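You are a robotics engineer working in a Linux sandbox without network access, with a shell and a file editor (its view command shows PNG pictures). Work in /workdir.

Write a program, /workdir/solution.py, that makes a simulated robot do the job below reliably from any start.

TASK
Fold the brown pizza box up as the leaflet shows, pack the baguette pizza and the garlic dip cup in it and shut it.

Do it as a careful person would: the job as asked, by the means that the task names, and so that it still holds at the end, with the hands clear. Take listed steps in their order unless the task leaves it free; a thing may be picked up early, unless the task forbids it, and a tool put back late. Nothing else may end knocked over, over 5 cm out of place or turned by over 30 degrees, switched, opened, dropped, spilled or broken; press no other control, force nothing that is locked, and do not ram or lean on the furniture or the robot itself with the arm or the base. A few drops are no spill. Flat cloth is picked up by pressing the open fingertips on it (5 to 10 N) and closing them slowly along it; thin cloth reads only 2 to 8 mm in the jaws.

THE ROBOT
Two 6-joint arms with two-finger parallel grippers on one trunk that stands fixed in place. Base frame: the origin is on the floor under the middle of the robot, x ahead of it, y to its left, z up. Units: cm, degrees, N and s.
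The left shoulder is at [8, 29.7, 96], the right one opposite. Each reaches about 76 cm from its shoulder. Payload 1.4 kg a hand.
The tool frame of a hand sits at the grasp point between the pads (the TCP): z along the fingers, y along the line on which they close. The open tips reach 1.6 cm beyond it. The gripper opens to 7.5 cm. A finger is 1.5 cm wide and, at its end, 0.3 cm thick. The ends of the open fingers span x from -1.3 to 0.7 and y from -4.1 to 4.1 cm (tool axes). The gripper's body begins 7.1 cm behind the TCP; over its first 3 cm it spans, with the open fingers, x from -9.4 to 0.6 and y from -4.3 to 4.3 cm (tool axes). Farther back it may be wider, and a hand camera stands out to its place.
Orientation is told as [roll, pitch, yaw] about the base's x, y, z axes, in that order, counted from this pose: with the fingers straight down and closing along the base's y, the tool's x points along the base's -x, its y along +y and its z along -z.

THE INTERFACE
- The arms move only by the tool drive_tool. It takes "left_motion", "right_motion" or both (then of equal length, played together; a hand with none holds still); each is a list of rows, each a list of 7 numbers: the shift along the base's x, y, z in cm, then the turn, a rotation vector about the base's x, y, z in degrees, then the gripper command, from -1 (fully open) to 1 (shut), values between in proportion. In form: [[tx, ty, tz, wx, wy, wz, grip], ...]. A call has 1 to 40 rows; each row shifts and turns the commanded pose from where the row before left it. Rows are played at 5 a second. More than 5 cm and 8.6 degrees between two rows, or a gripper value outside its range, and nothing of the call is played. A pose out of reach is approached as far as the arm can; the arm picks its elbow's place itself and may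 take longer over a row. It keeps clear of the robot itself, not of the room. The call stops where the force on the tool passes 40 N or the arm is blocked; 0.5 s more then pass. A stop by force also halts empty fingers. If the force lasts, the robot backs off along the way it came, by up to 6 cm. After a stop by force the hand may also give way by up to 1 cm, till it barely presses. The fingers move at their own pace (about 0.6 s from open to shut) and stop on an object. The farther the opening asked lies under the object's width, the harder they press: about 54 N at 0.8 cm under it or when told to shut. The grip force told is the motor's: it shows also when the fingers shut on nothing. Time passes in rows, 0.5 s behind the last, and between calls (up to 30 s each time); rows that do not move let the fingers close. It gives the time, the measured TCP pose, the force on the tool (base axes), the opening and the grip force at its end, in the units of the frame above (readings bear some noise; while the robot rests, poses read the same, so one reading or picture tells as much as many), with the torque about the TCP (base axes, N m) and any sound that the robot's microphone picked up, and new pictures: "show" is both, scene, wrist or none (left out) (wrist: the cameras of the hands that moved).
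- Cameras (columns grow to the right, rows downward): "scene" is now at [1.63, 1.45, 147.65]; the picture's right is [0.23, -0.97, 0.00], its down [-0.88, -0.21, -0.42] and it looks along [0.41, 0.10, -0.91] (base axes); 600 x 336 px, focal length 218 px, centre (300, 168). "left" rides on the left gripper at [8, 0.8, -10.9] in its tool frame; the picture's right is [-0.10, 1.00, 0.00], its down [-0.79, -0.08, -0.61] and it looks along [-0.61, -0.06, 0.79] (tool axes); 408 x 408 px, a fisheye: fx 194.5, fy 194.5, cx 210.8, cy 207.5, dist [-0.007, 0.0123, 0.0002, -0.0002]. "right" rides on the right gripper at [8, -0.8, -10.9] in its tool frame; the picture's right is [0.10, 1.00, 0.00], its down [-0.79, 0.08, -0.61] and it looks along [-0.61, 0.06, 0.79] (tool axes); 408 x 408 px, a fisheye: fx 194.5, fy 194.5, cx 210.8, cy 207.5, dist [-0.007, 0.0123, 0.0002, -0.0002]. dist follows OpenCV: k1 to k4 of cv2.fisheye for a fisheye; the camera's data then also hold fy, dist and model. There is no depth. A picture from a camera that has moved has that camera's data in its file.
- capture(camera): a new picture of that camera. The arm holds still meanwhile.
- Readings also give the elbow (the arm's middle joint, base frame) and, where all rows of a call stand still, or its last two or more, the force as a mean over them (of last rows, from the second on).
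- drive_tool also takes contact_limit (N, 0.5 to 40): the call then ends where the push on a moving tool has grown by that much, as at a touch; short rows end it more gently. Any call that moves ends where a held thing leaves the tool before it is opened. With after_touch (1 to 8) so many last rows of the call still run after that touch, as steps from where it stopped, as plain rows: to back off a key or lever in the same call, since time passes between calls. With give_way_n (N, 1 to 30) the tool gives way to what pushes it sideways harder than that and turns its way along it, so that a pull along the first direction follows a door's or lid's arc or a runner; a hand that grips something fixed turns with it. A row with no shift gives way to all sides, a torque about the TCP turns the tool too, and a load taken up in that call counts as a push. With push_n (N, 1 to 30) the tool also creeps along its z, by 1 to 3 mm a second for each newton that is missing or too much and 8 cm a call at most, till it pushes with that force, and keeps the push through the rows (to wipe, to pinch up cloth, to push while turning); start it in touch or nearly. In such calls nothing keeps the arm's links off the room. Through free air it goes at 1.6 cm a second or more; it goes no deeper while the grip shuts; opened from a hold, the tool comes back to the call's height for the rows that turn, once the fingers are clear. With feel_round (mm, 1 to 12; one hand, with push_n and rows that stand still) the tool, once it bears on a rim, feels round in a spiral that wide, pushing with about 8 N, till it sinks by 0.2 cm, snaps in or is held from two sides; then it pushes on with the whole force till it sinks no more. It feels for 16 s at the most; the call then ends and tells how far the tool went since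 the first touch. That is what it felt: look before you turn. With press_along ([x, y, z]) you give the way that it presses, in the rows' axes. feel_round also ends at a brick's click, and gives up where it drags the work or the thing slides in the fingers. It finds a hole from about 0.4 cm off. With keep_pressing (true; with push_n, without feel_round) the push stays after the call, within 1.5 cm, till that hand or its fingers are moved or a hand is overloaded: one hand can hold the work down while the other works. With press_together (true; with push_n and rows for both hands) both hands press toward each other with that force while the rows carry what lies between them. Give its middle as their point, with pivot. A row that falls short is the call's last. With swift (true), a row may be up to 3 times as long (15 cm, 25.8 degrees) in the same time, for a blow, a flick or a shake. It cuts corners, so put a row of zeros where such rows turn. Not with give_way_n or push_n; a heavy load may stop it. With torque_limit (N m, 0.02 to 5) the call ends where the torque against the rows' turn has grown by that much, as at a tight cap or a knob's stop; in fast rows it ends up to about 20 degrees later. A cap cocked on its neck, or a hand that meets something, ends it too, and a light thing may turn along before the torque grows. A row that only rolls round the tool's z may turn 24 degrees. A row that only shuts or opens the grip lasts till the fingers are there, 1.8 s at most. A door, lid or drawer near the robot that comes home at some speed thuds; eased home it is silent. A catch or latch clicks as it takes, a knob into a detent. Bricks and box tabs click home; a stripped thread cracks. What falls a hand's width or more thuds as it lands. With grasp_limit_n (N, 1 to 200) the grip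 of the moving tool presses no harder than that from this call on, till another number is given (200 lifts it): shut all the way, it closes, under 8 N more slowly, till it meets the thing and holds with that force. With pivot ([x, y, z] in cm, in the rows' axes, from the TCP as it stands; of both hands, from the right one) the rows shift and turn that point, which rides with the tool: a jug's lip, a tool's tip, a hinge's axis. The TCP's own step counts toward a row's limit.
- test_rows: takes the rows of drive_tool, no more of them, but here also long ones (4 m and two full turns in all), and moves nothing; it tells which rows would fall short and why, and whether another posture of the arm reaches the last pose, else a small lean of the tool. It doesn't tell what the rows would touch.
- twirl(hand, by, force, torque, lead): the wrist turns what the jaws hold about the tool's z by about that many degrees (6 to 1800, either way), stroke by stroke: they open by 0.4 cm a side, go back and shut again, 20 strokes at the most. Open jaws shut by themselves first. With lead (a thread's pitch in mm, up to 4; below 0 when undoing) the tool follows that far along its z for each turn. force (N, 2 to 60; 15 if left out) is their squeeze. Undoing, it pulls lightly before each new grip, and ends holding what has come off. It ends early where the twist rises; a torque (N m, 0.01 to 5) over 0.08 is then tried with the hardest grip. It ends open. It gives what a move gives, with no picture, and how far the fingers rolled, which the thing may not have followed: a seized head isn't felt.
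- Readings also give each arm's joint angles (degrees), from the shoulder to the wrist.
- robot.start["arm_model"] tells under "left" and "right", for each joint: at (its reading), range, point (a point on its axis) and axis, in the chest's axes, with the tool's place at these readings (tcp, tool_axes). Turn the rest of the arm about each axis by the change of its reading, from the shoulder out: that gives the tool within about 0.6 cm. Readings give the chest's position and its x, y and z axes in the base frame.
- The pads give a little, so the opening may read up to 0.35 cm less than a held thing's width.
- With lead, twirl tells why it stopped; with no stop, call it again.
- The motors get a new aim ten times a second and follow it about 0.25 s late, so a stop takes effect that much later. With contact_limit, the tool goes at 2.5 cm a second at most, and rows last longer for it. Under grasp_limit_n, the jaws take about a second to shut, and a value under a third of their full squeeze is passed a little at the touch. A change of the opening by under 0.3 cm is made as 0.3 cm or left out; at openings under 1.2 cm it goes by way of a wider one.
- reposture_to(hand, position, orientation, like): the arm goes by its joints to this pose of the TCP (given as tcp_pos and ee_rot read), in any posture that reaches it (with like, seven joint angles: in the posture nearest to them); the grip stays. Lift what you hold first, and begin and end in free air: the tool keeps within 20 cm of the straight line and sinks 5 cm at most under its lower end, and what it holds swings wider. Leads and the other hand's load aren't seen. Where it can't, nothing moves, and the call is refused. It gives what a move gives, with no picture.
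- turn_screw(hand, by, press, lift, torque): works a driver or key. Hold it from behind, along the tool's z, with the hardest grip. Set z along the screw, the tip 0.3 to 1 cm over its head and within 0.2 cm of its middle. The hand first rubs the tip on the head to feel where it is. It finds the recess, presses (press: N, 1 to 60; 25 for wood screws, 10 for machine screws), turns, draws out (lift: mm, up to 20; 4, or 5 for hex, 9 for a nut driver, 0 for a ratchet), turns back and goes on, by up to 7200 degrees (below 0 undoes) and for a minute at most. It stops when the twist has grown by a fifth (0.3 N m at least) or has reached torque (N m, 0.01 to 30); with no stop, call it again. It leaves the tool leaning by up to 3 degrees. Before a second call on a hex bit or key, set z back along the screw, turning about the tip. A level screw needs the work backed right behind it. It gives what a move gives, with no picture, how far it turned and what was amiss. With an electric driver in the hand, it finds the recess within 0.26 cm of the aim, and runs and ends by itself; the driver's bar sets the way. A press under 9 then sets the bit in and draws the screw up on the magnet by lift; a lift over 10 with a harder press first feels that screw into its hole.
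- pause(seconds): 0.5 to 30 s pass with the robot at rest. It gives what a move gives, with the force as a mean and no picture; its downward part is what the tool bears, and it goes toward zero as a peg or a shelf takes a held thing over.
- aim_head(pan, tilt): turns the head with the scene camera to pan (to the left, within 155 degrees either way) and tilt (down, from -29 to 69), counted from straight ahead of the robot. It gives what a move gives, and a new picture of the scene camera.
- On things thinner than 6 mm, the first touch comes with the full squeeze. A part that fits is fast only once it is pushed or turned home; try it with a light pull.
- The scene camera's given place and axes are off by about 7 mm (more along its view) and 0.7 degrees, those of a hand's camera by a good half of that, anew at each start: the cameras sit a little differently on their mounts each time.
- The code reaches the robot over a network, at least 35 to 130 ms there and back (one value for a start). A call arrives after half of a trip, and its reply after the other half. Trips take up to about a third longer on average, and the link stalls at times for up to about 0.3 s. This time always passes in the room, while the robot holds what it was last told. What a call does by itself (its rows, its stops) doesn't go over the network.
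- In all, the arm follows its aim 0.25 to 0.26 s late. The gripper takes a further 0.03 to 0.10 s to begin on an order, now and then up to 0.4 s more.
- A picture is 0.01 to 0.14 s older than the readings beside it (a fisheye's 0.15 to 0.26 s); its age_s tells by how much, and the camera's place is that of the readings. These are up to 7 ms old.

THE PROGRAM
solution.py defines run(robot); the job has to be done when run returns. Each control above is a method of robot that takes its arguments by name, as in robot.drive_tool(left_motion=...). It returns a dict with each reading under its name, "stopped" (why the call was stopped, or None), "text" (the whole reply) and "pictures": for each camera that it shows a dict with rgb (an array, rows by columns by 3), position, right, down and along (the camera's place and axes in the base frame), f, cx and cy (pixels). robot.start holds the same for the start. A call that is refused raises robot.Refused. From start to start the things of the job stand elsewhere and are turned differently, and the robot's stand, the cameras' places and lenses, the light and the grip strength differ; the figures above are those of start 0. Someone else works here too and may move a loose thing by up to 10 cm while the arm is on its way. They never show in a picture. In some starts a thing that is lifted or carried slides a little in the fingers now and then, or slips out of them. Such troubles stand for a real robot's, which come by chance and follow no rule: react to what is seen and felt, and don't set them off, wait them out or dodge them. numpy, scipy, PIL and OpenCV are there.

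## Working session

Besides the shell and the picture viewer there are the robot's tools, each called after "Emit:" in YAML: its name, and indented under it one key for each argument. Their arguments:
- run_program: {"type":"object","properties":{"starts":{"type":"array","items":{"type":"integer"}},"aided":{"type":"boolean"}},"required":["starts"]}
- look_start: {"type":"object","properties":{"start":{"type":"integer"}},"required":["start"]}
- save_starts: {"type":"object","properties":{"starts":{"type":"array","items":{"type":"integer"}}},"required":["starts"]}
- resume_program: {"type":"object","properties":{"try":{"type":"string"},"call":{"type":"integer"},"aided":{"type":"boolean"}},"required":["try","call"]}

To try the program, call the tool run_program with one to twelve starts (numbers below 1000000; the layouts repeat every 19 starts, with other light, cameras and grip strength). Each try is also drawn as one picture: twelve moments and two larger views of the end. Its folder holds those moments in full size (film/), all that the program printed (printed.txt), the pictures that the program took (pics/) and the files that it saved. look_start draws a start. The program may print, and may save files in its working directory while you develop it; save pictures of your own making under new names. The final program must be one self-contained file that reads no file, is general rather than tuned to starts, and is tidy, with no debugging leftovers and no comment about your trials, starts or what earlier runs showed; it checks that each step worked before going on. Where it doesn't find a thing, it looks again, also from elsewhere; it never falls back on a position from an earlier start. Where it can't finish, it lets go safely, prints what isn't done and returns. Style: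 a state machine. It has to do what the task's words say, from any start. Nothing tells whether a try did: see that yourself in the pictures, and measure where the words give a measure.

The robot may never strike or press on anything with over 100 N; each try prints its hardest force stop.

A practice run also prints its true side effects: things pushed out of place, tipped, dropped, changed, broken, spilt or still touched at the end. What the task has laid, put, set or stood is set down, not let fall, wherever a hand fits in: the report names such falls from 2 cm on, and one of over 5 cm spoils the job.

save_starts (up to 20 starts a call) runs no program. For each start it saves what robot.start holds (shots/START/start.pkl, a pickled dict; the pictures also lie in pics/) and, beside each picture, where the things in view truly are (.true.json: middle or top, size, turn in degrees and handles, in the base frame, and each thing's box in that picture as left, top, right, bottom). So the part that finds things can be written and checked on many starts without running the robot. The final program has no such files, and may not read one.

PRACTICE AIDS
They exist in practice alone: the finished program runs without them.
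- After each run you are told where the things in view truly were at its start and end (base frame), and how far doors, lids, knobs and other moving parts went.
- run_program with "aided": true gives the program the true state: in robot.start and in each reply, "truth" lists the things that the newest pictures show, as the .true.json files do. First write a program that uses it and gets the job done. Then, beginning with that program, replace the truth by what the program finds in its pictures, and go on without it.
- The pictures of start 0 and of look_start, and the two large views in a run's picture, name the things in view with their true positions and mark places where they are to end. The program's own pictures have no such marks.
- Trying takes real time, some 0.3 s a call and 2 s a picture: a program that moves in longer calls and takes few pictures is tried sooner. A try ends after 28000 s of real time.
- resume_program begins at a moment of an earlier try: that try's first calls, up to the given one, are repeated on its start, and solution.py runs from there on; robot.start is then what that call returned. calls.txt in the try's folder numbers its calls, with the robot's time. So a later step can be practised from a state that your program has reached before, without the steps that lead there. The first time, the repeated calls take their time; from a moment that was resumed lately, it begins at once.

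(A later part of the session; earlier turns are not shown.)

```bash
cd /workdir && cat src/m_work.py src/p_job.py
```

```text
# ---------------------------------------------------------------- working by sight

def slanted(azimuth, slant):
    return np.array([sin(slant) * cos(azimuth), sin(slant) * sin(azimuth), -cos(slant)])


class Worker:
    """The skills that the steps of the job share: looking, holding, sliding the box and carrying food."""

    def __init__(self, robot):
        self.body, self.scene = Body(robot), Scene()
        self.sight, self.mover = Sight(self.body, self.scene), Mover(self.body, self.scene)
        self.holding = {}

    # Looking

    def look(self, camera):
        shot = self.sight.shoot(camera)
        return shot if self.sight.observe(shot) else None

    def sees_box(self, hand):
        return bool(self.look(hand) or self.look('scene'))

    def view(self, hands, target, distance, sights, yaws=range(-90, 91, 30)):
        """Takes a hand to where it sees the target along one of the sights, each given with its cost."""
        options = [Option(hand, view, cost + self.mover.way(hand, view.pose) / 60 + abs(yaw - np.mean(yaws)) / 400)
                   for sight, cost in sights for yaw in yaws for view in [Viewpoint(target, distance, sight, yaw)]
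                   for hand in hands if hand not in self.mover.busy and view.pose[2, 3] > self.scene.table + 5]
        option = self.mover.choose(options, self.scene.obstacles() + [0, 0, 0, 1.5])
        if option:
            self.mover.travel(option.hand, option.move.pose, OPEN)
        return option

    def inspect(self, *names, within=2., hands=HANDS):
        """Measures folds, from other places too if one picture leaves them in doubt."""
        used = []
        for _ in range(2 + len(names)):
            name = max(names, key=self.sight.spread)
            if self.sight.spread(name) < within:
                return
            target = place(self.scene.box @ panel_frames(self.scene.angles)[name], SCATTER[name].mean(0))
            sights = [-Z] + [slanted(azimuth, slant) for azimuth in range(0, 360, 45) for slant in (20, 40)]
            marks = np.array([self.sight.telling(target - 23 * sight, name) for sight in sights])
            repeats = np.array([sum(np.linalg.norm(sight - s) < .4 for n, s in used if n == name) for sight in sights])
            costs = 1 - marks / marks.max() + repeats / 2
            option = self.view(hands, target, 23, list(zip(sights, costs)))
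            if option is None:
                break
            used.append((name, option.move.pose[:3, :3] @ turn(Y, -10)[:, 2]))
            self.look(option.hand)
        if max(map(self.sight.spread, names)) > 2 * within:
            self.sight.may_bend(20, **{name: 1})
            raise Setback('cannot see how the %s stands' % name)

    def approach(self, option):
        """Goes to hover over the box and takes its bearings from there; tells whether the box is still in its place."""
        before, hand, goal = self.scene.box, option.hand, option.move.hover()
        self.mover.make_way(option)
        self.mover.travel(hand, goal.pose, goal.width)
        if not self.sees_box(hand):
            raise Setback('the box is not where it was')
        return self.near_enough(before, self.scene.box, 1.25)

    def spot_food(self, shot):
        """Notes the food that a picture of the whole bench shows in a new place."""
        scene, eye = self.scene, self.sight.camera(shot)[:3, 3]
        for name in set(FOOD) - (scene.packed & set(scene.food)):
            known = scene.food.get(name)
            pose = find_food(self.sight, shot, name, scene.table + CARD * (name in scene.packed))
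            if pose is None or known is not None and behind(shot.hiding, eye, place(pose, FOOD[name].balls[:, :3]), 1.5).any():
                continue
            if known is None or cdist(Layout.spine(name, known), Layout.spine(name, pose)).min(1).max() > 2:
                scene.food[name] = pose

    def find_closely(self, name):
        """Measures a food from above with a hand's camera."""
        for attempt in range(3):
            if attempt or name not in self.scene.food:
                self.scene.food.pop(name, None)
                for hand in HANDS:
                    self.mover.park(hand)
                self.body.aim_head(*HEAD_VIEWS[attempt])
                self.spot_food(self.sight.shoot('scene'))
            if name in self.scene.food:
                spot = self.scene.food[name][:3, 3]
                sights = [(-Z, 0)] + [(slanted(azimuth, slant), slant / 80)
                                      for azimuth in range(-90, 91, 45) for slant in (20, 40)]
                option = self.view(HANDS, spot, 25, sights)
                if option and self.see_food(option.hand, name) is not None:
                    return self.scene.food[name]
        raise Setback('the %s is not in sight' % name)

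    def see_food(self, hand, name, held=False):
        """Looks for a food round its last known pose."""
        scene, shot = self.scene, self.sight.shoot(hand)
        self.sight.observe(shot, span=0)
        near = scene.food[name]
        pose = find_food(self.sight, shot, name, near[2, 3] if held else scene.table + CARD * over_floor(scene.box, near), near)
        if pose is not None:
            ray = unit(pose[:3, 3] - self.sight.camera(shot)[:3, 3])
            away = unit(ray * [1, 1, 0])
            farther = (pose - near)[:3, 3] @ away
            if abs(farther) < 2:  # a flat view tells the distance badly
                pose[:3, 3] -= farther * max(1 - (ray[2] / .6) ** 2, 0) * away
            scene.food[name] = pose
        return pose

    # Holding the box

    def own_side(self, hand):
        """The ways from the box to this hand's end of it and to its shoulder."""
        box = self.scene.box
        return [(1 if hand == 'left' else -1) * box[:3, 1], unit((SHOULDER[hand] - box[:3, 3]) * [1, 1, 0])]

    def plan_hold(self, hand, spots, force, avoid, least, leans=(20, 35), without=()):
        """A way to hold the box down at one of the spots that keeps off the spheres `avoid`."""
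        presses = [(Press(self.scene.box, R, spot, force), cost + .1 * k)
                   for k, spot in enumerate(spots) for R, cost in free_axes(self.own_side(hand), leans)]
        options = [Option(hand, press, cost + max(3 - room, 0) / 2) for press, cost in presses
                   for room in [gap(taken_by(hand, press.landing()[-1]), avoid)] if room > .8]
        return self.mover.choose(options, self.scene.obstacles(without), least=least)

    def hold(self, option):
        """Puts a hand on the box; tells whether the box was still in its place for that."""
        hand, press = option.hand, option.move
        if not self.approach(option):
            return False
        press.box, self.holding[hand] = self.scene.box, press
        self.mover.busy.add(hand)
        self.body.move(hand, press.hover(), press.landing()[0], speed=2.5)
        if not self.body.move(hand, *press.landing()[1:], speed=.7, wait=1):
            raise Setback('the %s hand cannot hold the box down' % hand)
        if self.body.pose(hand)[2, 3] < press.goal().pose[2, 3] - 1.5:
            raise Setback('the %s hand has slipped off the box' % hand)
        return True

    def reseat(self, hand):
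        """Sets a holding hand down anew if it has come to rest beside its spot."""
        press = self.holding[hand]
        spot = press.spot
        for _ in range(2):
            off = (press.bearing(self.body.pose(hand)) - spot) * [1, 1, 0]
            if abs(off[1]) < .25:
                return
            self.body.move(hand, press.goal(), press.goal(1))
            press.spot = press.spot - off
            self.body.move(hand, *press.landing(), speed=.7, wait=1)

    def set_up(self, planner):
        """Plans a move with a hold, puts the one hand on the box and the other over its place; gives the move's option."""
        for _ in range(4):
            option, hold = self.planned(planner)
            if self.hold(hold) and self.approach(option):
                return option
            self.let_go()
        raise Setback('the box does not stay in its place')

    def let_go(self, hands=HANDS):
        for hand in filter(self.holding.get, hands):
            self.body.move(hand, *self.holding.pop(hand).leaving())
            self.mover.busy.discard(hand)

    # Placing the box

    def plan_slide(self, station):
        scene = self.scene
        aboard = np.vstack([scene.box_balls(), scene.food_balls(scene.loose())])
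        lid = scene.box_balls(set(PANELS) - set(LID))
        spots = [(0, 4), (0, 0), (3, 4), (-3, 4)]
        if scene.packed:
            spots = [(u, v) for u in (0, 3, -3, 5.5, -5.5) for v in (4, 0, -3, -5.5, 6)]
        slides = [(Slide(scene.box, station, (u, v), yaw, roll, spread),
                   abs(roll) / 60 + abs(v - 4) / 30 + abs(u) / 15 + (OPEN - spread) / 5)
                  for u, v in spots for yaw in range(-120, 121, 30) for roll in (0, 15, -15, 30) for spread in (OPEN, 3.5)]
        options = [Option(hand, slide, cost) for slide, cost in slides if gap(hand_at(slide.goal(0)), aboard) > .4
                   for hand in HANDS if all(gap(taken_by(hand, goal), lid) > 1.5 for goal in (slide.hover(), slide.goal(0)))]
        return self.mover.choose(options, np.vstack([scene.food_balls(scene.packed), scene.clutter]))

    @staticmethod
    def near_enough(box, station, slack=1.):
        shift, spin = apart(box, station)
        return shift < 1.2 * slack and spin < 3.5 * slack

    def slide(self, station):
        """Draws the box to a station, after taking the food out of its way."""
        for _ in range(4):
            shift, spin = apart(self.scene.box, station)
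            self.clear(station)
            if self.near_enough(self.scene.box, station):
                return
            option = self.plan_slide(station) or self.plan_slide(between(self.scene.box, station, .5))
            if option is None:
                raise Setback('cannot slide the box')
            hand, slide = option.hand, option.move
            if not self.approach(option):
                continue
            slide.start = self.scene.box @ slide.grip
            self.body.move(hand, slide.landing()[0], speed=2.5)
            if self.body.move(hand, *slide.landing()[1:], speed=.7, wait=1):
                self.body.move(hand, *slide.drawing(), speed=1, spin=2, wait=2)
            self.body.move(hand, *slide.leaving(), wait=1)
            self.sight.box_may_move(1 + shift / 10, 2 + spin / 5, slide.box_at(1))
            if not self.look('scene') and not self.look(hand):
                raise Setback('lost sight of the box')
            self.look(hand)

    def stations(self, count=180):
        """Places for the box, the nearest to its present one first."""
        here = self.scene.box
        return Layout(self.scene).stations(np.r_[here[:2, 3], atan(here[1, 0], here[0, 0])], count)

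    def tend_bench(self):
        """Makes room again if somebody has moved the box or the food."""
        self.spot_food(self.sight.shoot('scene'))
        layout = Layout(self.scene)
        if layout.in_the_way(self.scene.box, 1.5) or layout.borne(self.scene.box) < -.5:
            for station in self.stations()[:1]:
                self.slide(station)

    def station_for(self, planner, least, count):
        """One of the `count` nearest places at which the planner finds a move with that ease."""
        here = self.scene.box
        try:
            for self.scene.box in self.stations(count)[::count // 60]:
                if not self.near_enough(here, self.scene.box, 1.4) and planner(least):
                    return self.scene.box
            return None
        finally:
            self.scene.box = here

    def planned(self, planner):
        """The planner's choice; if the arms cannot do it here, the box is first slid to where they can."""
        self.tend_bench()
        for _ in range(3):
            plan = planner(0.)
            if plan:
                return plan
            station = self.station_for(planner, .35, 180)
            station = self.station_for(planner, .05, 600) if station is None else station
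            if station is None:
                break
            self.slide(station)
        raise Setback('the arms cannot reach for the next move')

    # Carrying food

    def clear(self, station):
        """Sets aside the food that is in the way of the work at this station."""
        for _ in range(4):
            for name in Layout(self.scene).in_the_way(station):
                self.find_closely(name)
            moves = Layout(self.scene).clearing(station)[1]
            if not moves:
                return
            self.bring(*moves[0])

    def plan_carry(self, name, places):
        """The best way to take a food to one of the places, each given with its cost."""
        scene, start = self.scene, self.scene.food[name]
        snug = np.vstack([scene.box_balls(), scene.food_balls([name])])
        ends = [(end, cost + apart(start, end)[1] / 400) for pose, cost in places[:12] + places[12::len(places) // 12 + 1]
                for yaw in range(0, 360, 180 if name == 'baguette' else 30) for end in [pose @ frame(turn(Z, yaw), 0 * Z)]]
        options = [Option(hand, Carry(name, start, end, grasp), cost + extra) for hand in HANDS for grasp, cost in grasps(name)
                   if self.mover.ease(hand, [Goal(start @ grasp, OPEN)], scene.clutter, 0, snug) > 0 for end, extra in ends]
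        return self.mover.choose(options, scene.clutter, snug)

    def bring(self, name, places):
        """Carries a food to one of the places or, if no one grip does for that, nearer."""
        option = self.plan_carry(name, places) or self.plan_carry(name, Layout(self.scene).nearer(name))
        if option is None:
            raise Setback('no way to carry the ' + name)
        self.mover.make_way(option)
        self.pick(option.hand, name, option.move)
        self.put(option.hand, name, option.move)

    def pick(self, hand, name, carry):
        self.mover.travel(hand, carry.hover().pose, OPEN)
        seen = self.see_food(hand, name)
        if seen is None or apart(carry.start, seen)[0] > 2 or apart(carry.start, seen)[1] > 12:
            raise Setback('the %s has been moved' % name)
        carry.start = seen
        self.body.move(hand, carry.hover(), carry.at(seen, OPEN, 2.5))
        if not self.body.move(hand, carry.taking(), speed=.8, wait=1):
            raise Setback('the fingers do not get round the ' + name)
        self.body.move(hand, Goal(width=carry.food.grip), wait=12, grasp_limit_n=carry.food.squeeze)
        for _ in range(3):
            if self.body.width(hand) > carry.food.grip + .65:  # the fingertips drag on the table
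                carry.grasp = lifted(carry.grasp, .4)
                self.body.move(hand, carry.at(seen, carry.food.grip), wait=12, grasp_limit_n=carry.food.squeeze)
        self.check_held(hand, name)

    def put(self, hand, name, carry):
        """Sets the held food down at the carry's end or, if it cannot get there or the box has gone from there, where it lay."""
        scene, body, box, grasp = self.scene, self.body, self.scene.box, carry.grasp
        width, squeeze = body.width(hand), body.squeeze(hand)
        for end in (carry.end, carry.end, carry.end, carry.start, carry.start):
            packing = over_floor(box, end)
            carry = Carry(name, body.pose(hand) @ inverse(carry.grasp), end, carry.grasp)
            arrived = body.move(hand, *carry.carrying(scene.obstacles([name])), speed=1.5, spin=6, wait=2)
            self.check_held(hand, name)
            if body.squeeze(hand) < .6 * squeeze or body.width(hand) < width - .15:
                carry.grasp = lifted(grasp, Carry.SAG)  # it has slid down, and must not be pressed on to the floor
            scene.food[name] = held = body.pose(hand) @ inverse(carry.grasp)
            if arrived and (not packing or self.sees_box(hand) and self.near_enough(box, scene.box, 1.25)):
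                break
        seen = self.see_food(hand, name, held=True)  # it may have slid along the fingers
        if seen is not None and apart(held, seen)[0] < 4:
            carry.grasp = inverse(seen) @ body.pose(hand)
        body.move(hand, carry.at(carry.end, lift=held[2, 3] - carry.end[2, 3]), carry.setting(), speed=.8, wait=2)
        body.move(hand, *carry.leaving(), wait=1)
        scene.food[name] = carry.end
        self.see_food(hand, name)

    def check_held(self, hand, name):
        if self.body.squeeze(hand) < .6 or self.body.width(hand) > FOOD[name].width + .3:
            self.body.move(hand, Goal(width=OPEN), wait=4)
            del self.scene.food[name]
            raise Setback('the %s is not in the fingers' % name)

    # Leaving off

    def withdraw(self):
        """Lifts both hands off the work and takes them out of the way."""
        self.let_go()
        for hand in HANDS:
            pose = self.body.pose(hand)
            if pose[2, 3] < self.scene.table + 10:
                self.body.move(hand, Goal(lifted(pose, self.scene.table + 10 - pose[2, 3])), wait=2)
        for hand in HANDS * 2:  # one may be in the other's way at first
            with suppress(Setback):
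                self.mover.park(hand)


# ---------------------------------------------------------------- the job

HOME = np.array([40., 15, 2])  # x, y and yaw of the box where both arms reach all its folds
HEAD_VIEWS = ((10, 58), (-10, 55), (28, 52))
STEPS = ('survey', 'make_room', 'raise_sides', 'fold_ears', 'roll_front', 'raise_back', 'fold_lid', 'pack', 'shut')
SIDE_RESTS = [{side: angle} for side in ('side+', 'side-') for angle in (20, 42, 64)]
FRONT_RESTS = [dict(zip(FRONT, angles)) for angles in ((52, 55, 42), (52, 53, 64), (90, 74, 106), (22, 22, 12))]
LID_RESTS = [dict(zip(LID, (*angles, 66))) for angles in ((15, 3), (36, 3), (45, 25), (45, 48), (58, 58), (82, 56), (88, 75))]
SHUT = 172.  # a lid that rests this far down has its flap behind the front wall
MOST_SETBACKS = 7  # in one step


class Job(Folder):
    """The state machine. Each state does what is still missing of its step, checks it, and names the next state."""

    def work(self, state=STEPS[0]):
        setbacks = Counter()
        while state != 'done':
            if state in STEPS:
                self.step = state
            try:
                state = getattr(self, state)()
            except (Setback, self.body.robot.Refused) as trouble:
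                print('%s: %s' % (self.step, trouble))
                setbacks[self.step] += 1
                if setbacks[self.step] > MOST_SETBACKS:
                    break
                state = 'recover'
        self.withdraw()
        if state == 'done':
            print('The box is folded, packed and shut.')
        else:
            print('Not done: ' + ', '.join(STEPS[STEPS.index(self.step):]))

    def find_box(self):
        """Clears the view and finds the box, whose loose folds may have sprung elsewhere, and the food."""
        self.withdraw()
        self.sight.box_may_move(1, 3)
        guesses = {'fold_ears': SIDE_RESTS, 'roll_front': FRONT_RESTS * self.front_raised, 'raise_back': LID_RESTS,
                   'pack': LID_RESTS, 'shut': LID_RESTS + [LidShut.HOME]}.get(self.step, ())
        for pan, tilt in HEAD_VIEWS:
            self.body.aim_head(pan, tilt)
            shot = self.sight.shoot('scene')
            if self.sight.reconsider(shot, guesses):
                self.spot_food(shot)
                return shot
        raise Setback('the box is not in sight')

    def recover(self):
        self.find_box()
        return self.step

    def survey(self):
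        map_bench(self.sight, self.find_box())
        for hand, v in zip(HANDS, (10, -2)):
            for azimuth, slant, yaw in ((0, 10, 0), (45, 25, 50), (-45, 25, -50), (180, 15, 0)):
                sights = [(slanted(azimuth, slant), 0)] + [(slanted(a, s), .2 + s / 200) for a in (-40, 0, 40) for s in (20, 40)]
                if self.view([hand], place(self.scene.box, [0, v, 0]), 28, sights, (yaw - 25, yaw, yaw + 25)):
                    self.look(hand)
            self.mover.park(hand)
        shot = self.look('scene')
        if shot is None:
            raise Setback('the box is not in sight')
        self.spot_food(shot)
        map_bench(self.sight, shot)
        return 'make_room'

    def make_room(self):
        for name in set(FOOD) - set(self.scene.food):
            self.find_closely(name)
        stations = Layout(self.scene).stations(HOME)
        if not stations:
            raise Setback('there is no room to work in')
        self.slide(stations[0])
        return 'raise_sides'

    def raise_sides(self):
        for name in ('side+', 'side-'):
            self.crease(name, 84.5, 152)
        return 'fold_ears'

    def fold_ears(self):
        for ear in EARS:
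            self.sweep_ear(ear, *((70, 143) if ear[0] == 'f' else (76, 150)))
        for name in ('side+', 'side-'):
            self.straighten(name)
        for ear in EARS:  # one that was only wedged against the floor may have come free
            self.sight.may_bend(14, **{ear: 1})
        self.inspect(*EARS, within=3.5)
        if min(map(self.scene.angles.get, EARS)) < 64:
            raise Setback('an ear has sprung back')
        return 'roll_front'

    def roll_front(self):
        if self.front_raised:
            self.find_front()
        if self.scene.angles['front'] < Roll.RAISED:
            self.crease('inner', 13, 60)
        self.roll_over()
        self.press_tabs()
        self.let_go()
        self.sight.lock(**dict(zip(FRONT + ('side+', 'side-'), (89.4, 86, 93, 89.5, 89.5, 89, 89))))
        return 'raise_back'

    def raise_back(self):
        self.lift_lid()
        return 'fold_lid'

    def fold_lid(self):
        for name in ('wing+', 'wing-'):
            self.fold_in(name, 84, 154)
        self.fold_in('flap', 60, 122)
        self.planned(self.plan_shut)  # the box is best moved while it is empty
        return 'pack'

    def pack(self):
        for _ in range(7):
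            self.find_box()
            for name in FOOD:
                self.find_closely(name)
                if not self.inside(name):
                    self.scene.packed.discard(name)
                    self.bring(name, self.berths(name))
                    break
                self.scene.packed.add(name)
            else:
                return 'shut'
        raise Setback('the food does not lie well in the box')

    def shut(self):
        for _ in range(4):
            self.sight.may_bend(5, lid=1)
            self.inspect('lid', 'back', within=2)
            if self.scene.opened() >= SHUT:
                return 'done'
            self.shut_lid()
            self.find_box()
        raise Setback('the lid does not stay shut')


def run(robot):
    Job(robot).work()
```

```bash
cd /workdir && cat src/a_head.py src/b_arm.py src/c_box.py
```

```text
"""Folds the pizza box, packs the baguette and the dip cup, and shuts the lid.

Lengths are in cm, angles in degrees, forces in N. A pose is a 4x4 matrix.
The box's frame: u across the box, v from the front wall to the lid, z up from the table.
"""
from collections import Counter, namedtuple
from contextlib import suppress
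from functools import cache, cached_property

import cv2
import numpy as np
from scipy.ndimage import map_coordinates
from scipy.spatial.distance import cdist
from scipy.spatial.transform import Rotation

HANDS = ('left', 'right')
X, Y, Z = np.eye(3)


def turn(axis, degrees):
    axis = np.asarray(axis, float)
    x, y, z = axis / np.linalg.norm(axis)
    K = np.array([[0, -z, y], [z, 0, -x], [-y, x, 0]])
    return np.eye(3) + sin(degrees) * K + (1 - cos(degrees)) * K @ K


def sin(degrees):
    return np.sin(np.radians(degrees))


def cos(degrees):
    return np.cos(np.radians(degrees))


def atan(y, x):
    return np.degrees(np.arctan2(y, x))


def unit(v):
    return v / (np.linalg.norm(v, axis=-1, keepdims=True) + 1e-12)


def cross(a, b):
    return np.array([a[1] * b[2] - a[2] * b[1], a[2] * b[0] - a[0] * b[2], a[0] * b[1] - a[1] * b[0]])


def frame(R, p):
    T = np.eye(4)
    T[:3, :3], T[:3, 3] = R, p
    return T


def inverse(T):
    return frame(T[:3, :3].T, -T[:3, :3].T @ T[:3, 3])


def place(T, points):
    return np.asarray(points, float) @ T[:3, :3].T + T[:3, 3]


def nudge(x):
    """The small move of a rotation vector x[:3] and a shift x[3:]."""
    return frame(Rotation.from_rotvec(x[:3], degrees=True).as_matrix(), x[3:6])


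def step_between(A, B):
    """Shift and rotation vector, in the outer axes, that lead from pose A to pose B."""
    return np.r_[B[:3, 3] - A[:3, 3], Rotation.from_matrix(B[:3, :3] @ A[:3, :3].T).as_rotvec(degrees=True)]


def apart(A, B):
    """Distance and angle between two poses."""
    step = step_between(A, B)
    return np.linalg.norm(step[:3]), np.linalg.norm(step[3:])

# ---------------------------------------------------------------- the arms

SHOULDER = {'left': np.array([6., 30., 96.]), 'right': np.array([6., -30., 96.])}
UPPER, FORE, FORE_BEND, WRIST, HAND_LEN, HAND_OFF = 26.4, 25.22, 13.76, 7.4, 16.62, 4.41
JOINT_STIFFNESS = np.radians([80., 80, 80, 10, 10, 10])  # N m per degree
TIP, OPEN = 1.6, 7.5
FINGERS_DOWN = np.diag([-1., 1, -1])
CAMERA_AT = np.array([8., 0, -10.9])
SHUT_FINGERS = np.array([(x, s * (.3 + .28 * up), -up) for up in np.arange(0, 4.5, .25)
                         for x in np.linspace(.6, -.6 - .9 * up, 4) for s in (-1, 1)])  # their hull, from the tip
Links = namedtuple('Links', 'tool axes points')


def other(hand):
    return HANDS[hand == 'left']


def joints_of(hand, T):
    """The six joint angles for a tool pose; out of reach, the arm is stretched."""
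    R = T[:3, :3]
    W = T[:3, 3] - R @ [HAND_OFF, 0, HAND_LEN] - SHOULDER[hand]
    q1 = atan(W[1], W[0])
    out, side = np.array([cos(q1), sin(q1), 0]), np.array([-sin(q1), cos(q1), 0])
    across = R[:, 2] @ side
    d = unit(R[:, 2] - across * side)
    k = cross(d, side)
    J = W - WRIST * d - 2 * out
    span = np.hypot(J @ out, J[2])
    bend = np.degrees(np.arccos(np.clip((span ** 2 - UPPER ** 2 - FORE ** 2) / (2 * UPPER * FORE), -1, 1)))
    q2 = atan(J @ out, J[2]) - atan(FORE * sin(bend), UPPER + FORE * cos(bend))
    q3 = bend + FORE_BEND
    q4 = 180 - atan(d @ out, -d[2]) - q2 - q3
    q5 = np.degrees(np.arcsin(np.clip(across, -1, 1)))
    q6 = atan(R[:, 1] @ k, -R[:, 0] @ k)
    return np.array([q1, q2, q3, q4, q5, q6])


def leeway(q):
    """The least margin to a joint's limit or to the stretched elbow."""
    return min(q[2] - FORE_BEND - 8, 175 - q[2], 88 - abs(q[3]), 88 - abs(q[4]), 118 - abs(q[5]))


def links_of(hand, q):
    """The tool pose and the joints' axes at these joint angles."""
    out, side = np.array([cos(q[0]), sin(q[0]), 0]), np.array([-sin(q[0]), cos(q[0]), 0])
    fore, pitch = q[1] + q[2] - FORE_BEND, 180 - q[1] - q[2] - q[3]
    S = SHOULDER[hand] + 2 * out
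    E = S + UPPER * (sin(q[1]) * out + cos(q[1]) * Z)
    J = E + FORE * (sin(fore) * out + cos(fore) * Z)
    d = sin(pitch) * out - cos(pitch) * Z
    W, k = J + WRIST * d, cross(d, side)
    z = cos(q[4]) * d + sin(q[4]) * side
    x = -cos(q[5]) * k + sin(q[5]) * cross(k, z)
    tool = frame(np.array([x, cross(z, x), z]).T, W + HAND_OFF * x + HAND_LEN * z)
    return Links(tool, np.array([Z, side, side, side, k, z]), np.array([SHOULDER[hand], S, E, J, W, W]))


def torques(links, force, at):
    return (np.cross(at - links.points, force) * links.axes).sum(1) / 100


def weight_torques(links):
    _, S, E, J, W, _ = links.points
    total = np.zeros(6)
    for weight, at, carried_by in ((10, place(links.tool, [-3.5, 0, -12]), 6), (4, W, 4),
                                   (10, (E + 2 * J) / 3, 3), (15, (S + 2 * E) / 3, 2)):
        total[:carried_by] += torques(links, -weight * Z, at)[:carried_by]
    return total


class Arm:
    """Relates where the tool is read to where it truly is.

    The errors are six joint offsets, the mount's tilt (2) and shift (3), the give of the elbow and of the
    wrist under load, the turn (3) and shift (3) of the camera, and six offsets that hold only near one posture.
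    """
    USUAL = np.r_[np.zeros(11), .2, .45, np.zeros(12)]
    SPREAD = np.r_[1, 1.5, 1.5, 3, 2, 2, 1, 1, 1, .7, .5, .15, .25, .35, .35, .35, .25, .25, .45, .15, .15, .2, .4, .4, .4]
    CAMERA, PASSING = slice(13, 19), slice(19, 25)

    def __init__(self, hand):
        self.hand = hand
        self.errors = self.USUAL.copy()

    def _mount(self, errors):
        S = SHOULDER[self.hand]
        return frame(np.eye(3), S) @ nudge(np.r_[errors[6:8], 0, errors[8:11]]) @ frame(np.eye(3), -S)

    @staticmethod
    def _give(errors):
        return np.array([0, 0, errors[11], errors[12], errors[12], errors[12]])

    def true_pose(self, read, load=0., errors=None):
        errors = self.errors if errors is None else errors
        q = joints_of(self.hand, read)
        links = links_of(self.hand, q)
        sag = self._give(errors) * (weight_torques(links) + load)
        bent = links_of(self.hand, q + errors[:6] + errors[self.PASSING] + sag).tool
        return self._mount(errors) @ bent @ inverse(links.tool) @ read

    def command(self, T, force=None, at=None):
        """Joint angles to ask for so that the tool is truly at T and exerts `force` at the point `at`."""
        back = inverse(self._mount(self.errors))
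        q = joints_of(self.hand, back @ T)
        links, give = links_of(self.hand, q), self._give(self.errors)
        q = q - self.errors[:6] - self.errors[self.PASSING] - give * weight_torques(links)
        if force is not None:
            q = q + torques(links, force, place(back, at)) * (1 / JOINT_STIFFNESS + give)
        return q


def placed_balls(pose, balls):
    return np.c_[place(pose, balls[:, :3]), balls[:, 3]]


def hand_balls(width):
    """Spheres (x, y, z, radius) in the tool's frame that cover the gripper and its camera."""
    balls = [(x, y, -7.8, 1.3) for x in (-8.2, -5.7, -3.1, -.5) for y in (-3.2, -1.1, 1.1, 3.2)]
    balls += [(-4.4, 0, z, 3.2) for z in (-10.5, -13, -15.5)]
    balls += [(x, 0, -12, .9) for x in (0, 1.5, 3, 4.5, 6)] + [(8.6, 0, -11.8, 2.2)]
    finger = ((-.7, 1.1, -5.8, 1.4), (-3, 1.1, -5.8, 1.4), (-5.3, 1.1, -5.8, 1.4), (-7.8, 1.1, -6.2, 1.5),
              (-.4, .8, -3.4, 1), (-2.2, .8, -3.4, 1), (-4, .7, -3.6, .9), (-.2, .5, -1.6, .7),
              (-1.4, .5, -1.6, .7), (-2.5, .5, -1.9, .6), (0, .3, -.2, .5), (-1.2, .3, -.2, .5), (0, .15, 1.1, .4))
    balls += [(x, s * (width / 2 + y), z, r) for s in (-1, 1) for x, y, z, r in finger]
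    return np.array(balls)


def arm_balls(hand, q, width):
    """Spheres over the hand and wrist, and spheres over the upper arm and forearm."""
    links = links_of(hand, q)
    _, S, E, J, W, _ = links.points
    side, k = links.axes[1], links.axes[4]
    wrist = [[*(J + 1.5 * side), 4], [*(J - 1.5 * side), 4], [*(W + 3.5 * k), 3.8], [*(W + 8 * k), 4.2], [*W, 3.6]]
    knee = E + 6 * (sin(q[1] + q[2] - 90) * cross(side, Z) + cos(q[1] + q[2] - 90) * Z)
    t = np.linspace(0, 1, 6)[:, None]
    return (np.vstack([placed_balls(links.tool, hand_balls(width)), wrist]),
            np.vstack([np.c_[S + t * (E - S), 4.5 + 1.5 * t], np.c_[knee + t * (J - knee), 5.2 - 1.4 * t]]))


def body_gap(hand, q, width):
    """How far the hand is from the zone that the robot keeps free round its platform, mast and upper arm."""
    balls, arm = arm_balls(hand, q, width)
    platform = np.hypot(np.maximum(balls[:, 0] - 16.5, 0), np.maximum(balls[:, 2] - 89, 0))
    mast = np.hypot(balls[:, 0], balls[:, 1]) - 13
    return min((np.minimum(platform, mast) - balls[:, 3]).min(), gap(balls[:-5], arm[:6])) - .9


def gap(A, B):
    return (cdist(A[:, :3], B[:, :3]) - A[:, None, 3] - B[None, :, 3]).min(initial=99.)


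Goal = namedtuple('Goal', 'pose width force at', defaults=[None] * 4)


class Body:
    """Drives the two arms to true poses and keeps the newest readings."""

    def __init__(self, robot):
        self.robot, self.reading = robot, robot.start
        self.arms = {hand: Arm(hand) for hand in HANDS}
        self.aim = {hand: self.read_pose(hand) for hand in HANDS}
        self.opening = {hand: min(self.width(hand), OPEN) for hand in HANDS}
        self.clicks = 0

    def read_pose(self, hand):
        R = Rotation.from_euler('xyz', self.reading[hand + '_ee_rot'], degrees=True).as_matrix()
        return frame(R @ FINGERS_DOWN, self.reading[hand + '_tcp_pos'])

    def load(self, hand):
        return (joints_of(hand, self.read_pose(hand)) - joints_of(hand, self.aim[hand])) * JOINT_STIFFNESS

    def pose(self, hand):
        return self.arms[hand].true_pose(self.read_pose(hand), self.load(hand))

    def joints(self, hand):
        return joints_of(hand, self.pose(hand))

    def balls(self, hand):
        return np.vstack(arm_balls(hand, self.joints(hand), self.width(hand)))

    def width(self, hand):
        return self.reading[hand + '_gripper_width']

    def squeeze(self, hand):
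        return self.reading[hand + '_grasp_force']

    def _row(self, hand, step):
        return [*map(float, step), float(np.clip(1 - 2 * self.opening[hand] / OPEN, -1, 1))]

    def _rows_to(self, hand, aim, speed, spin):
        step = step_between(self.aim[hand], aim)
        n = int(max(np.linalg.norm(step[:3]) / speed, np.linalg.norm(step[3:]) / spin)) + 1
        self.aim[hand] = aim
        return [self._row(hand, step / n)] * n

    def _play(self, hand, rows, **options):
        """Tells whether all the rows were played."""
        for first in range(0, len(rows), 40):
            self.reading = self.robot.drive_tool(**{hand + '_motion': rows[first:first + 40]}, **options)
            self._listen()
            short = HANDS if self.reading['stopped'] else [hand] * (hand + ' hand out of reach' in self.reading['text'])
            self.aim.update({each: self.read_pose(each) for each in short})
            if short:
                return False
        return True

    def move(self, hand, *goals, speed=2., spin=7., wait=0, **options):
        """Takes the hand through the goals, and tells whether it got to the last."""
        rows, idle, braced = [], other(hand), self.aim[other(hand)]
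        for goal in goals:
            if goal.width is not None:
                self.opening[hand] = goal.width
            aim = self.aim[hand]
            if goal.pose is not None:
                aim = links_of(hand, self.arms[hand].command(goal.pose, goal.force, goal.at)).tool
            rows += self._rows_to(hand, aim, speed, spin)
        if self._play(hand, rows + [self._row(hand, np.zeros(6))] * wait, **options):
            return True
        if apart(self.aim[idle], braced)[0] > .7:  # a stop slackens the other arm too
            self._play(idle, self._rows_to(idle, braced, 1., 4.))
        return False

    def strayed(self, hand):
        """In free air: tells whether the tool rests off its aim, and then counts on from where it is."""
        shift, spin = apart(self.aim[hand], self.read_pose(hand))
        if shift < .7 and spin < 2.2:
            return False
        self.aim[hand] = self.read_pose(hand)
        return True

    def pause(self, seconds):
        self.reading = self.robot.pause(seconds=seconds)
        self._listen()

    def _listen(self):
        self.clicks += sum(line.count('click') for line in self.reading['text'].split('\n') if line.startswith('heard'))

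    def aim_head(self, pan, tilt):
        self.reading = self.robot.aim_head(pan=pan, tilt=tilt)

# ---------------------------------------------------------------- the box and the bench

CARD = .3
NOTHING = np.zeros((0, 4))
Panel = namedtuple('Panel', 'parent crease axis outline')


def _mirrored(points):
    return [(-u, v) for u, v in points[::-1]]


def _whole(half):
    return half + _mirrored(half)


def _cut_pattern():
    """Each panel with its parent, a point on its crease, the axis of its fold and its outline in the flat blank."""
    panels = {
        'base': Panel(None, None, None, _whole([(9.05, -9.55), (9.05, 9.55)])),
        'front': Panel('base', (0, -9.55), (-1, 0), _whole([(9.05, -13.87), (9.05, -9.55)])),
        'top': Panel('front', (0, -13.87), (-1, 0), _whole([(8.7, -14.55), (8.7, -13.87)])),
        'inner': Panel('top', (0, -14.55), (-1, 0), _whole(
            [(3.3, -18.53), (3.6, -18.83), (6.4, -18.83), (6.7, -18.53), (8.4, -18.53), (8.7, -14.55)])),
        'back': Panel('base', (0, 9.55), (1, 0), _whole([(9.05, 9.55), (9.05, 13.87)])),
        'lid': Panel('back', (0, 13.87), (1, 0), _whole([(8.58, 13.87), (8.58, 32.)])),
        'flap': Panel('lid', (0, 32.), (1, 0), _whole([(7.95, 32.), (6.85, 35.35)]))}
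    for s, tag in ((1, '+'), (-1, '-')):
        put = list if s > 0 else _mirrored
        panels['side' + tag] = Panel('base', (9.05 * s, 0), (0, -s), put(
            [(9.05, -9.22), (13.35, -9.22), (13.35, 9.22), (9.05, 9.22)]))
        panels['fear' + tag] = Panel('side' + tag, (0, -9.22), (-1, 0), put(
            [(9.33, -14.67), (12.1, -14.67), (13.08, -12.7), (13.08, -9.22), (9.33, -9.22)]))
        panels['bear' + tag] = Panel('side' + tag, (0, 9.22), (1, 0), put(
            [(9.33, 9.22), (13.08, 9.22), (13.08, 12.2), (12.1, 14.09), (9.33, 14.09)]))
        panels['wing' + tag] = Panel('lid', (8.58 * s, 0), (0, -s), put(
            [(8.58, 14.4), (9.8, 15.05), (10.8, 16.2), (11.93, 18.25), (11.93, 29.85), (8.58, 31.2)]))
    return panels


PANELS = _cut_pattern()
HINGES = [name for name in PANELS if name != 'base']
EARS = ('fear+', 'fear-', 'bear+', 'bear-')
FRONT = ('front', 'top', 'inner', 'fear+', 'fear-')
LID = ('back', 'lid', 'flap', 'wing+', 'wing-')


def panel_frames(angles):
    """For each panel the move from the flat blank to its folded place, in the box's frame."""
    frames = {'base': np.eye(4)}
    for name in HINGES:
        panel = PANELS[name]
        R, at = turn([*panel.axis, 0], angles[name]), np.array([*panel.crease, CARD / 2])
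        frames[name] = frames[panel.parent] @ frame(R, at - R @ at)
    return frames


def _along_rim(outline, pitch, margin):
    """Points along a panel's outline, each with the outward direction."""
    rim = np.array(outline, float)
    for a, b in zip(rim, np.roll(rim, -1, 0)):
        length, along = np.linalg.norm(b - a), unit(b - a)
        outward = np.array([along[1], -along[0]])
        outward *= -1 if cv2.pointPolygonTest(np.float32(rim), tuple((a + b) / 2 + .05 * outward), False) > 0 else 1
        for t in np.arange(margin, length - margin, pitch):
            yield a + t * along, outward


def _scatter(outline, pitch=1.2):
    """Points over a panel's mid-plane and along its rim."""
    points = [point for point, _ in _along_rim(outline, pitch, 0)]
    (u0, v0), (u1, v1) = np.min(outline, 0), np.max(outline, 0)
    points += [(u, v) for u in np.arange(u0, u1, pitch) for v in np.arange(v0, v1, pitch)
               if cv2.pointPolygonTest(np.float32(outline), (u, v), True) > .4]
    return np.c_[points, np.full(len(points), CARD / 2)]


def _panel_map():
    """The flat blank drawn at 20 cells a cm; each cell holds its panel's number."""
    cells = np.full((1600, 1600), -1, np.int32)
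    for k, panel in enumerate(PANELS.values()):
        cv2.fillPoly(cells, [np.int32(np.round(np.array(panel.outline) * 20 + 800))], k)
    return cells


SCATTER = {name: _scatter(panel.outline) for name, panel in PANELS.items()}
PANEL_MAP = _panel_map()


def panel_at(points):
    cells = np.clip(np.round(points[..., :2] * 20 + 800), 0, 1599).astype(int)
    return PANEL_MAP[cells[..., 1], cells[..., 0]]


def ears_of(side):
    return [ear for ear in EARS if PANELS[ear].parent == side]


def over_floor(box, pose):
    return abs((inverse(box) @ pose)[:2, 3]).max() < 9


class Scene:
    """What is known of the bench and the things on it."""

    def __init__(self):
        self.table = 74.
        self.box = None
        self.angles = dict.fromkeys(HINGES, 0.)
        self.front_edge = self.right_edge = None
        self.clutter = NOTHING
        self.food, self.packed = {}, set()

    def loose(self):
        return [name for name in sorted(self.food) if name not in self.packed]

    def within_edges(self, points):
        """How far these points lie within the table's edges."""
        return (np.atleast_2d(points)[:, :2] - [self.front_edge, self.right_edge]).min()

    def opened(self):
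        """How far the back wall and the lid are bent together; shut, it is 180."""
        return self.angles['back'] + self.angles['lid']

    def box_points(self, without=()):
        frames = panel_frames(self.angles)
        return np.vstack([place(frames[name], SCATTER[name]) for name in PANELS if name not in without])

    def box_balls(self, without=()):
        """Spheres over the parts of the box that stand off the table."""
        points = self.box_points(without)
        points = points[points[:, 2] > .7]
        return np.c_[place(self.box, points), np.full(len(points), CARD / 2)]

    def lid_balls(self, *openings):
        """Spheres over the lid as it stands when opened by each of these angles."""
        points = np.vstack([place(frames[name], SCATTER[name][::2]) for opened in openings for name in LID[1:]
                            for frames in [panel_frames({**self.angles, 'back': min(opened, 90), 'lid': max(opened - 90, 0)})]])
        return np.c_[place(self.box, points), np.full(len(points), .3)]

    def food_balls(self, without=()):
        balls = [placed_balls(pose, FOOD[name].balls) for name, pose in self.food.items() if name not in without]
        return np.vstack([NOTHING, *balls])

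    def obstacles(self, without=()):
        return np.vstack([self.box_balls(without), self.food_balls(without), self.clutter])


Food = namedtuple('Food', 'length width height grip squeeze coloured balls')
FOOD = {'baguette': Food(length=15., width=5.2, height=2.6, grip=4.3, squeeze=3., coloured=(1.9, 2.6),
                         balls=np.array([(x, y, 1.3, 1.5) for x in np.linspace(-6, 6, 9) for y in (-1.2, 1.2)])),
        'cup': Food(length=5.4, width=5.4, height=2.9, grip=4.8, squeeze=5., coloured=(2.8, 2.9),
                    balls=np.array([(1.4 * cos(a), 1.4 * sin(a), 1.8, 1.5) for a in range(0, 360, 60)]))}
```

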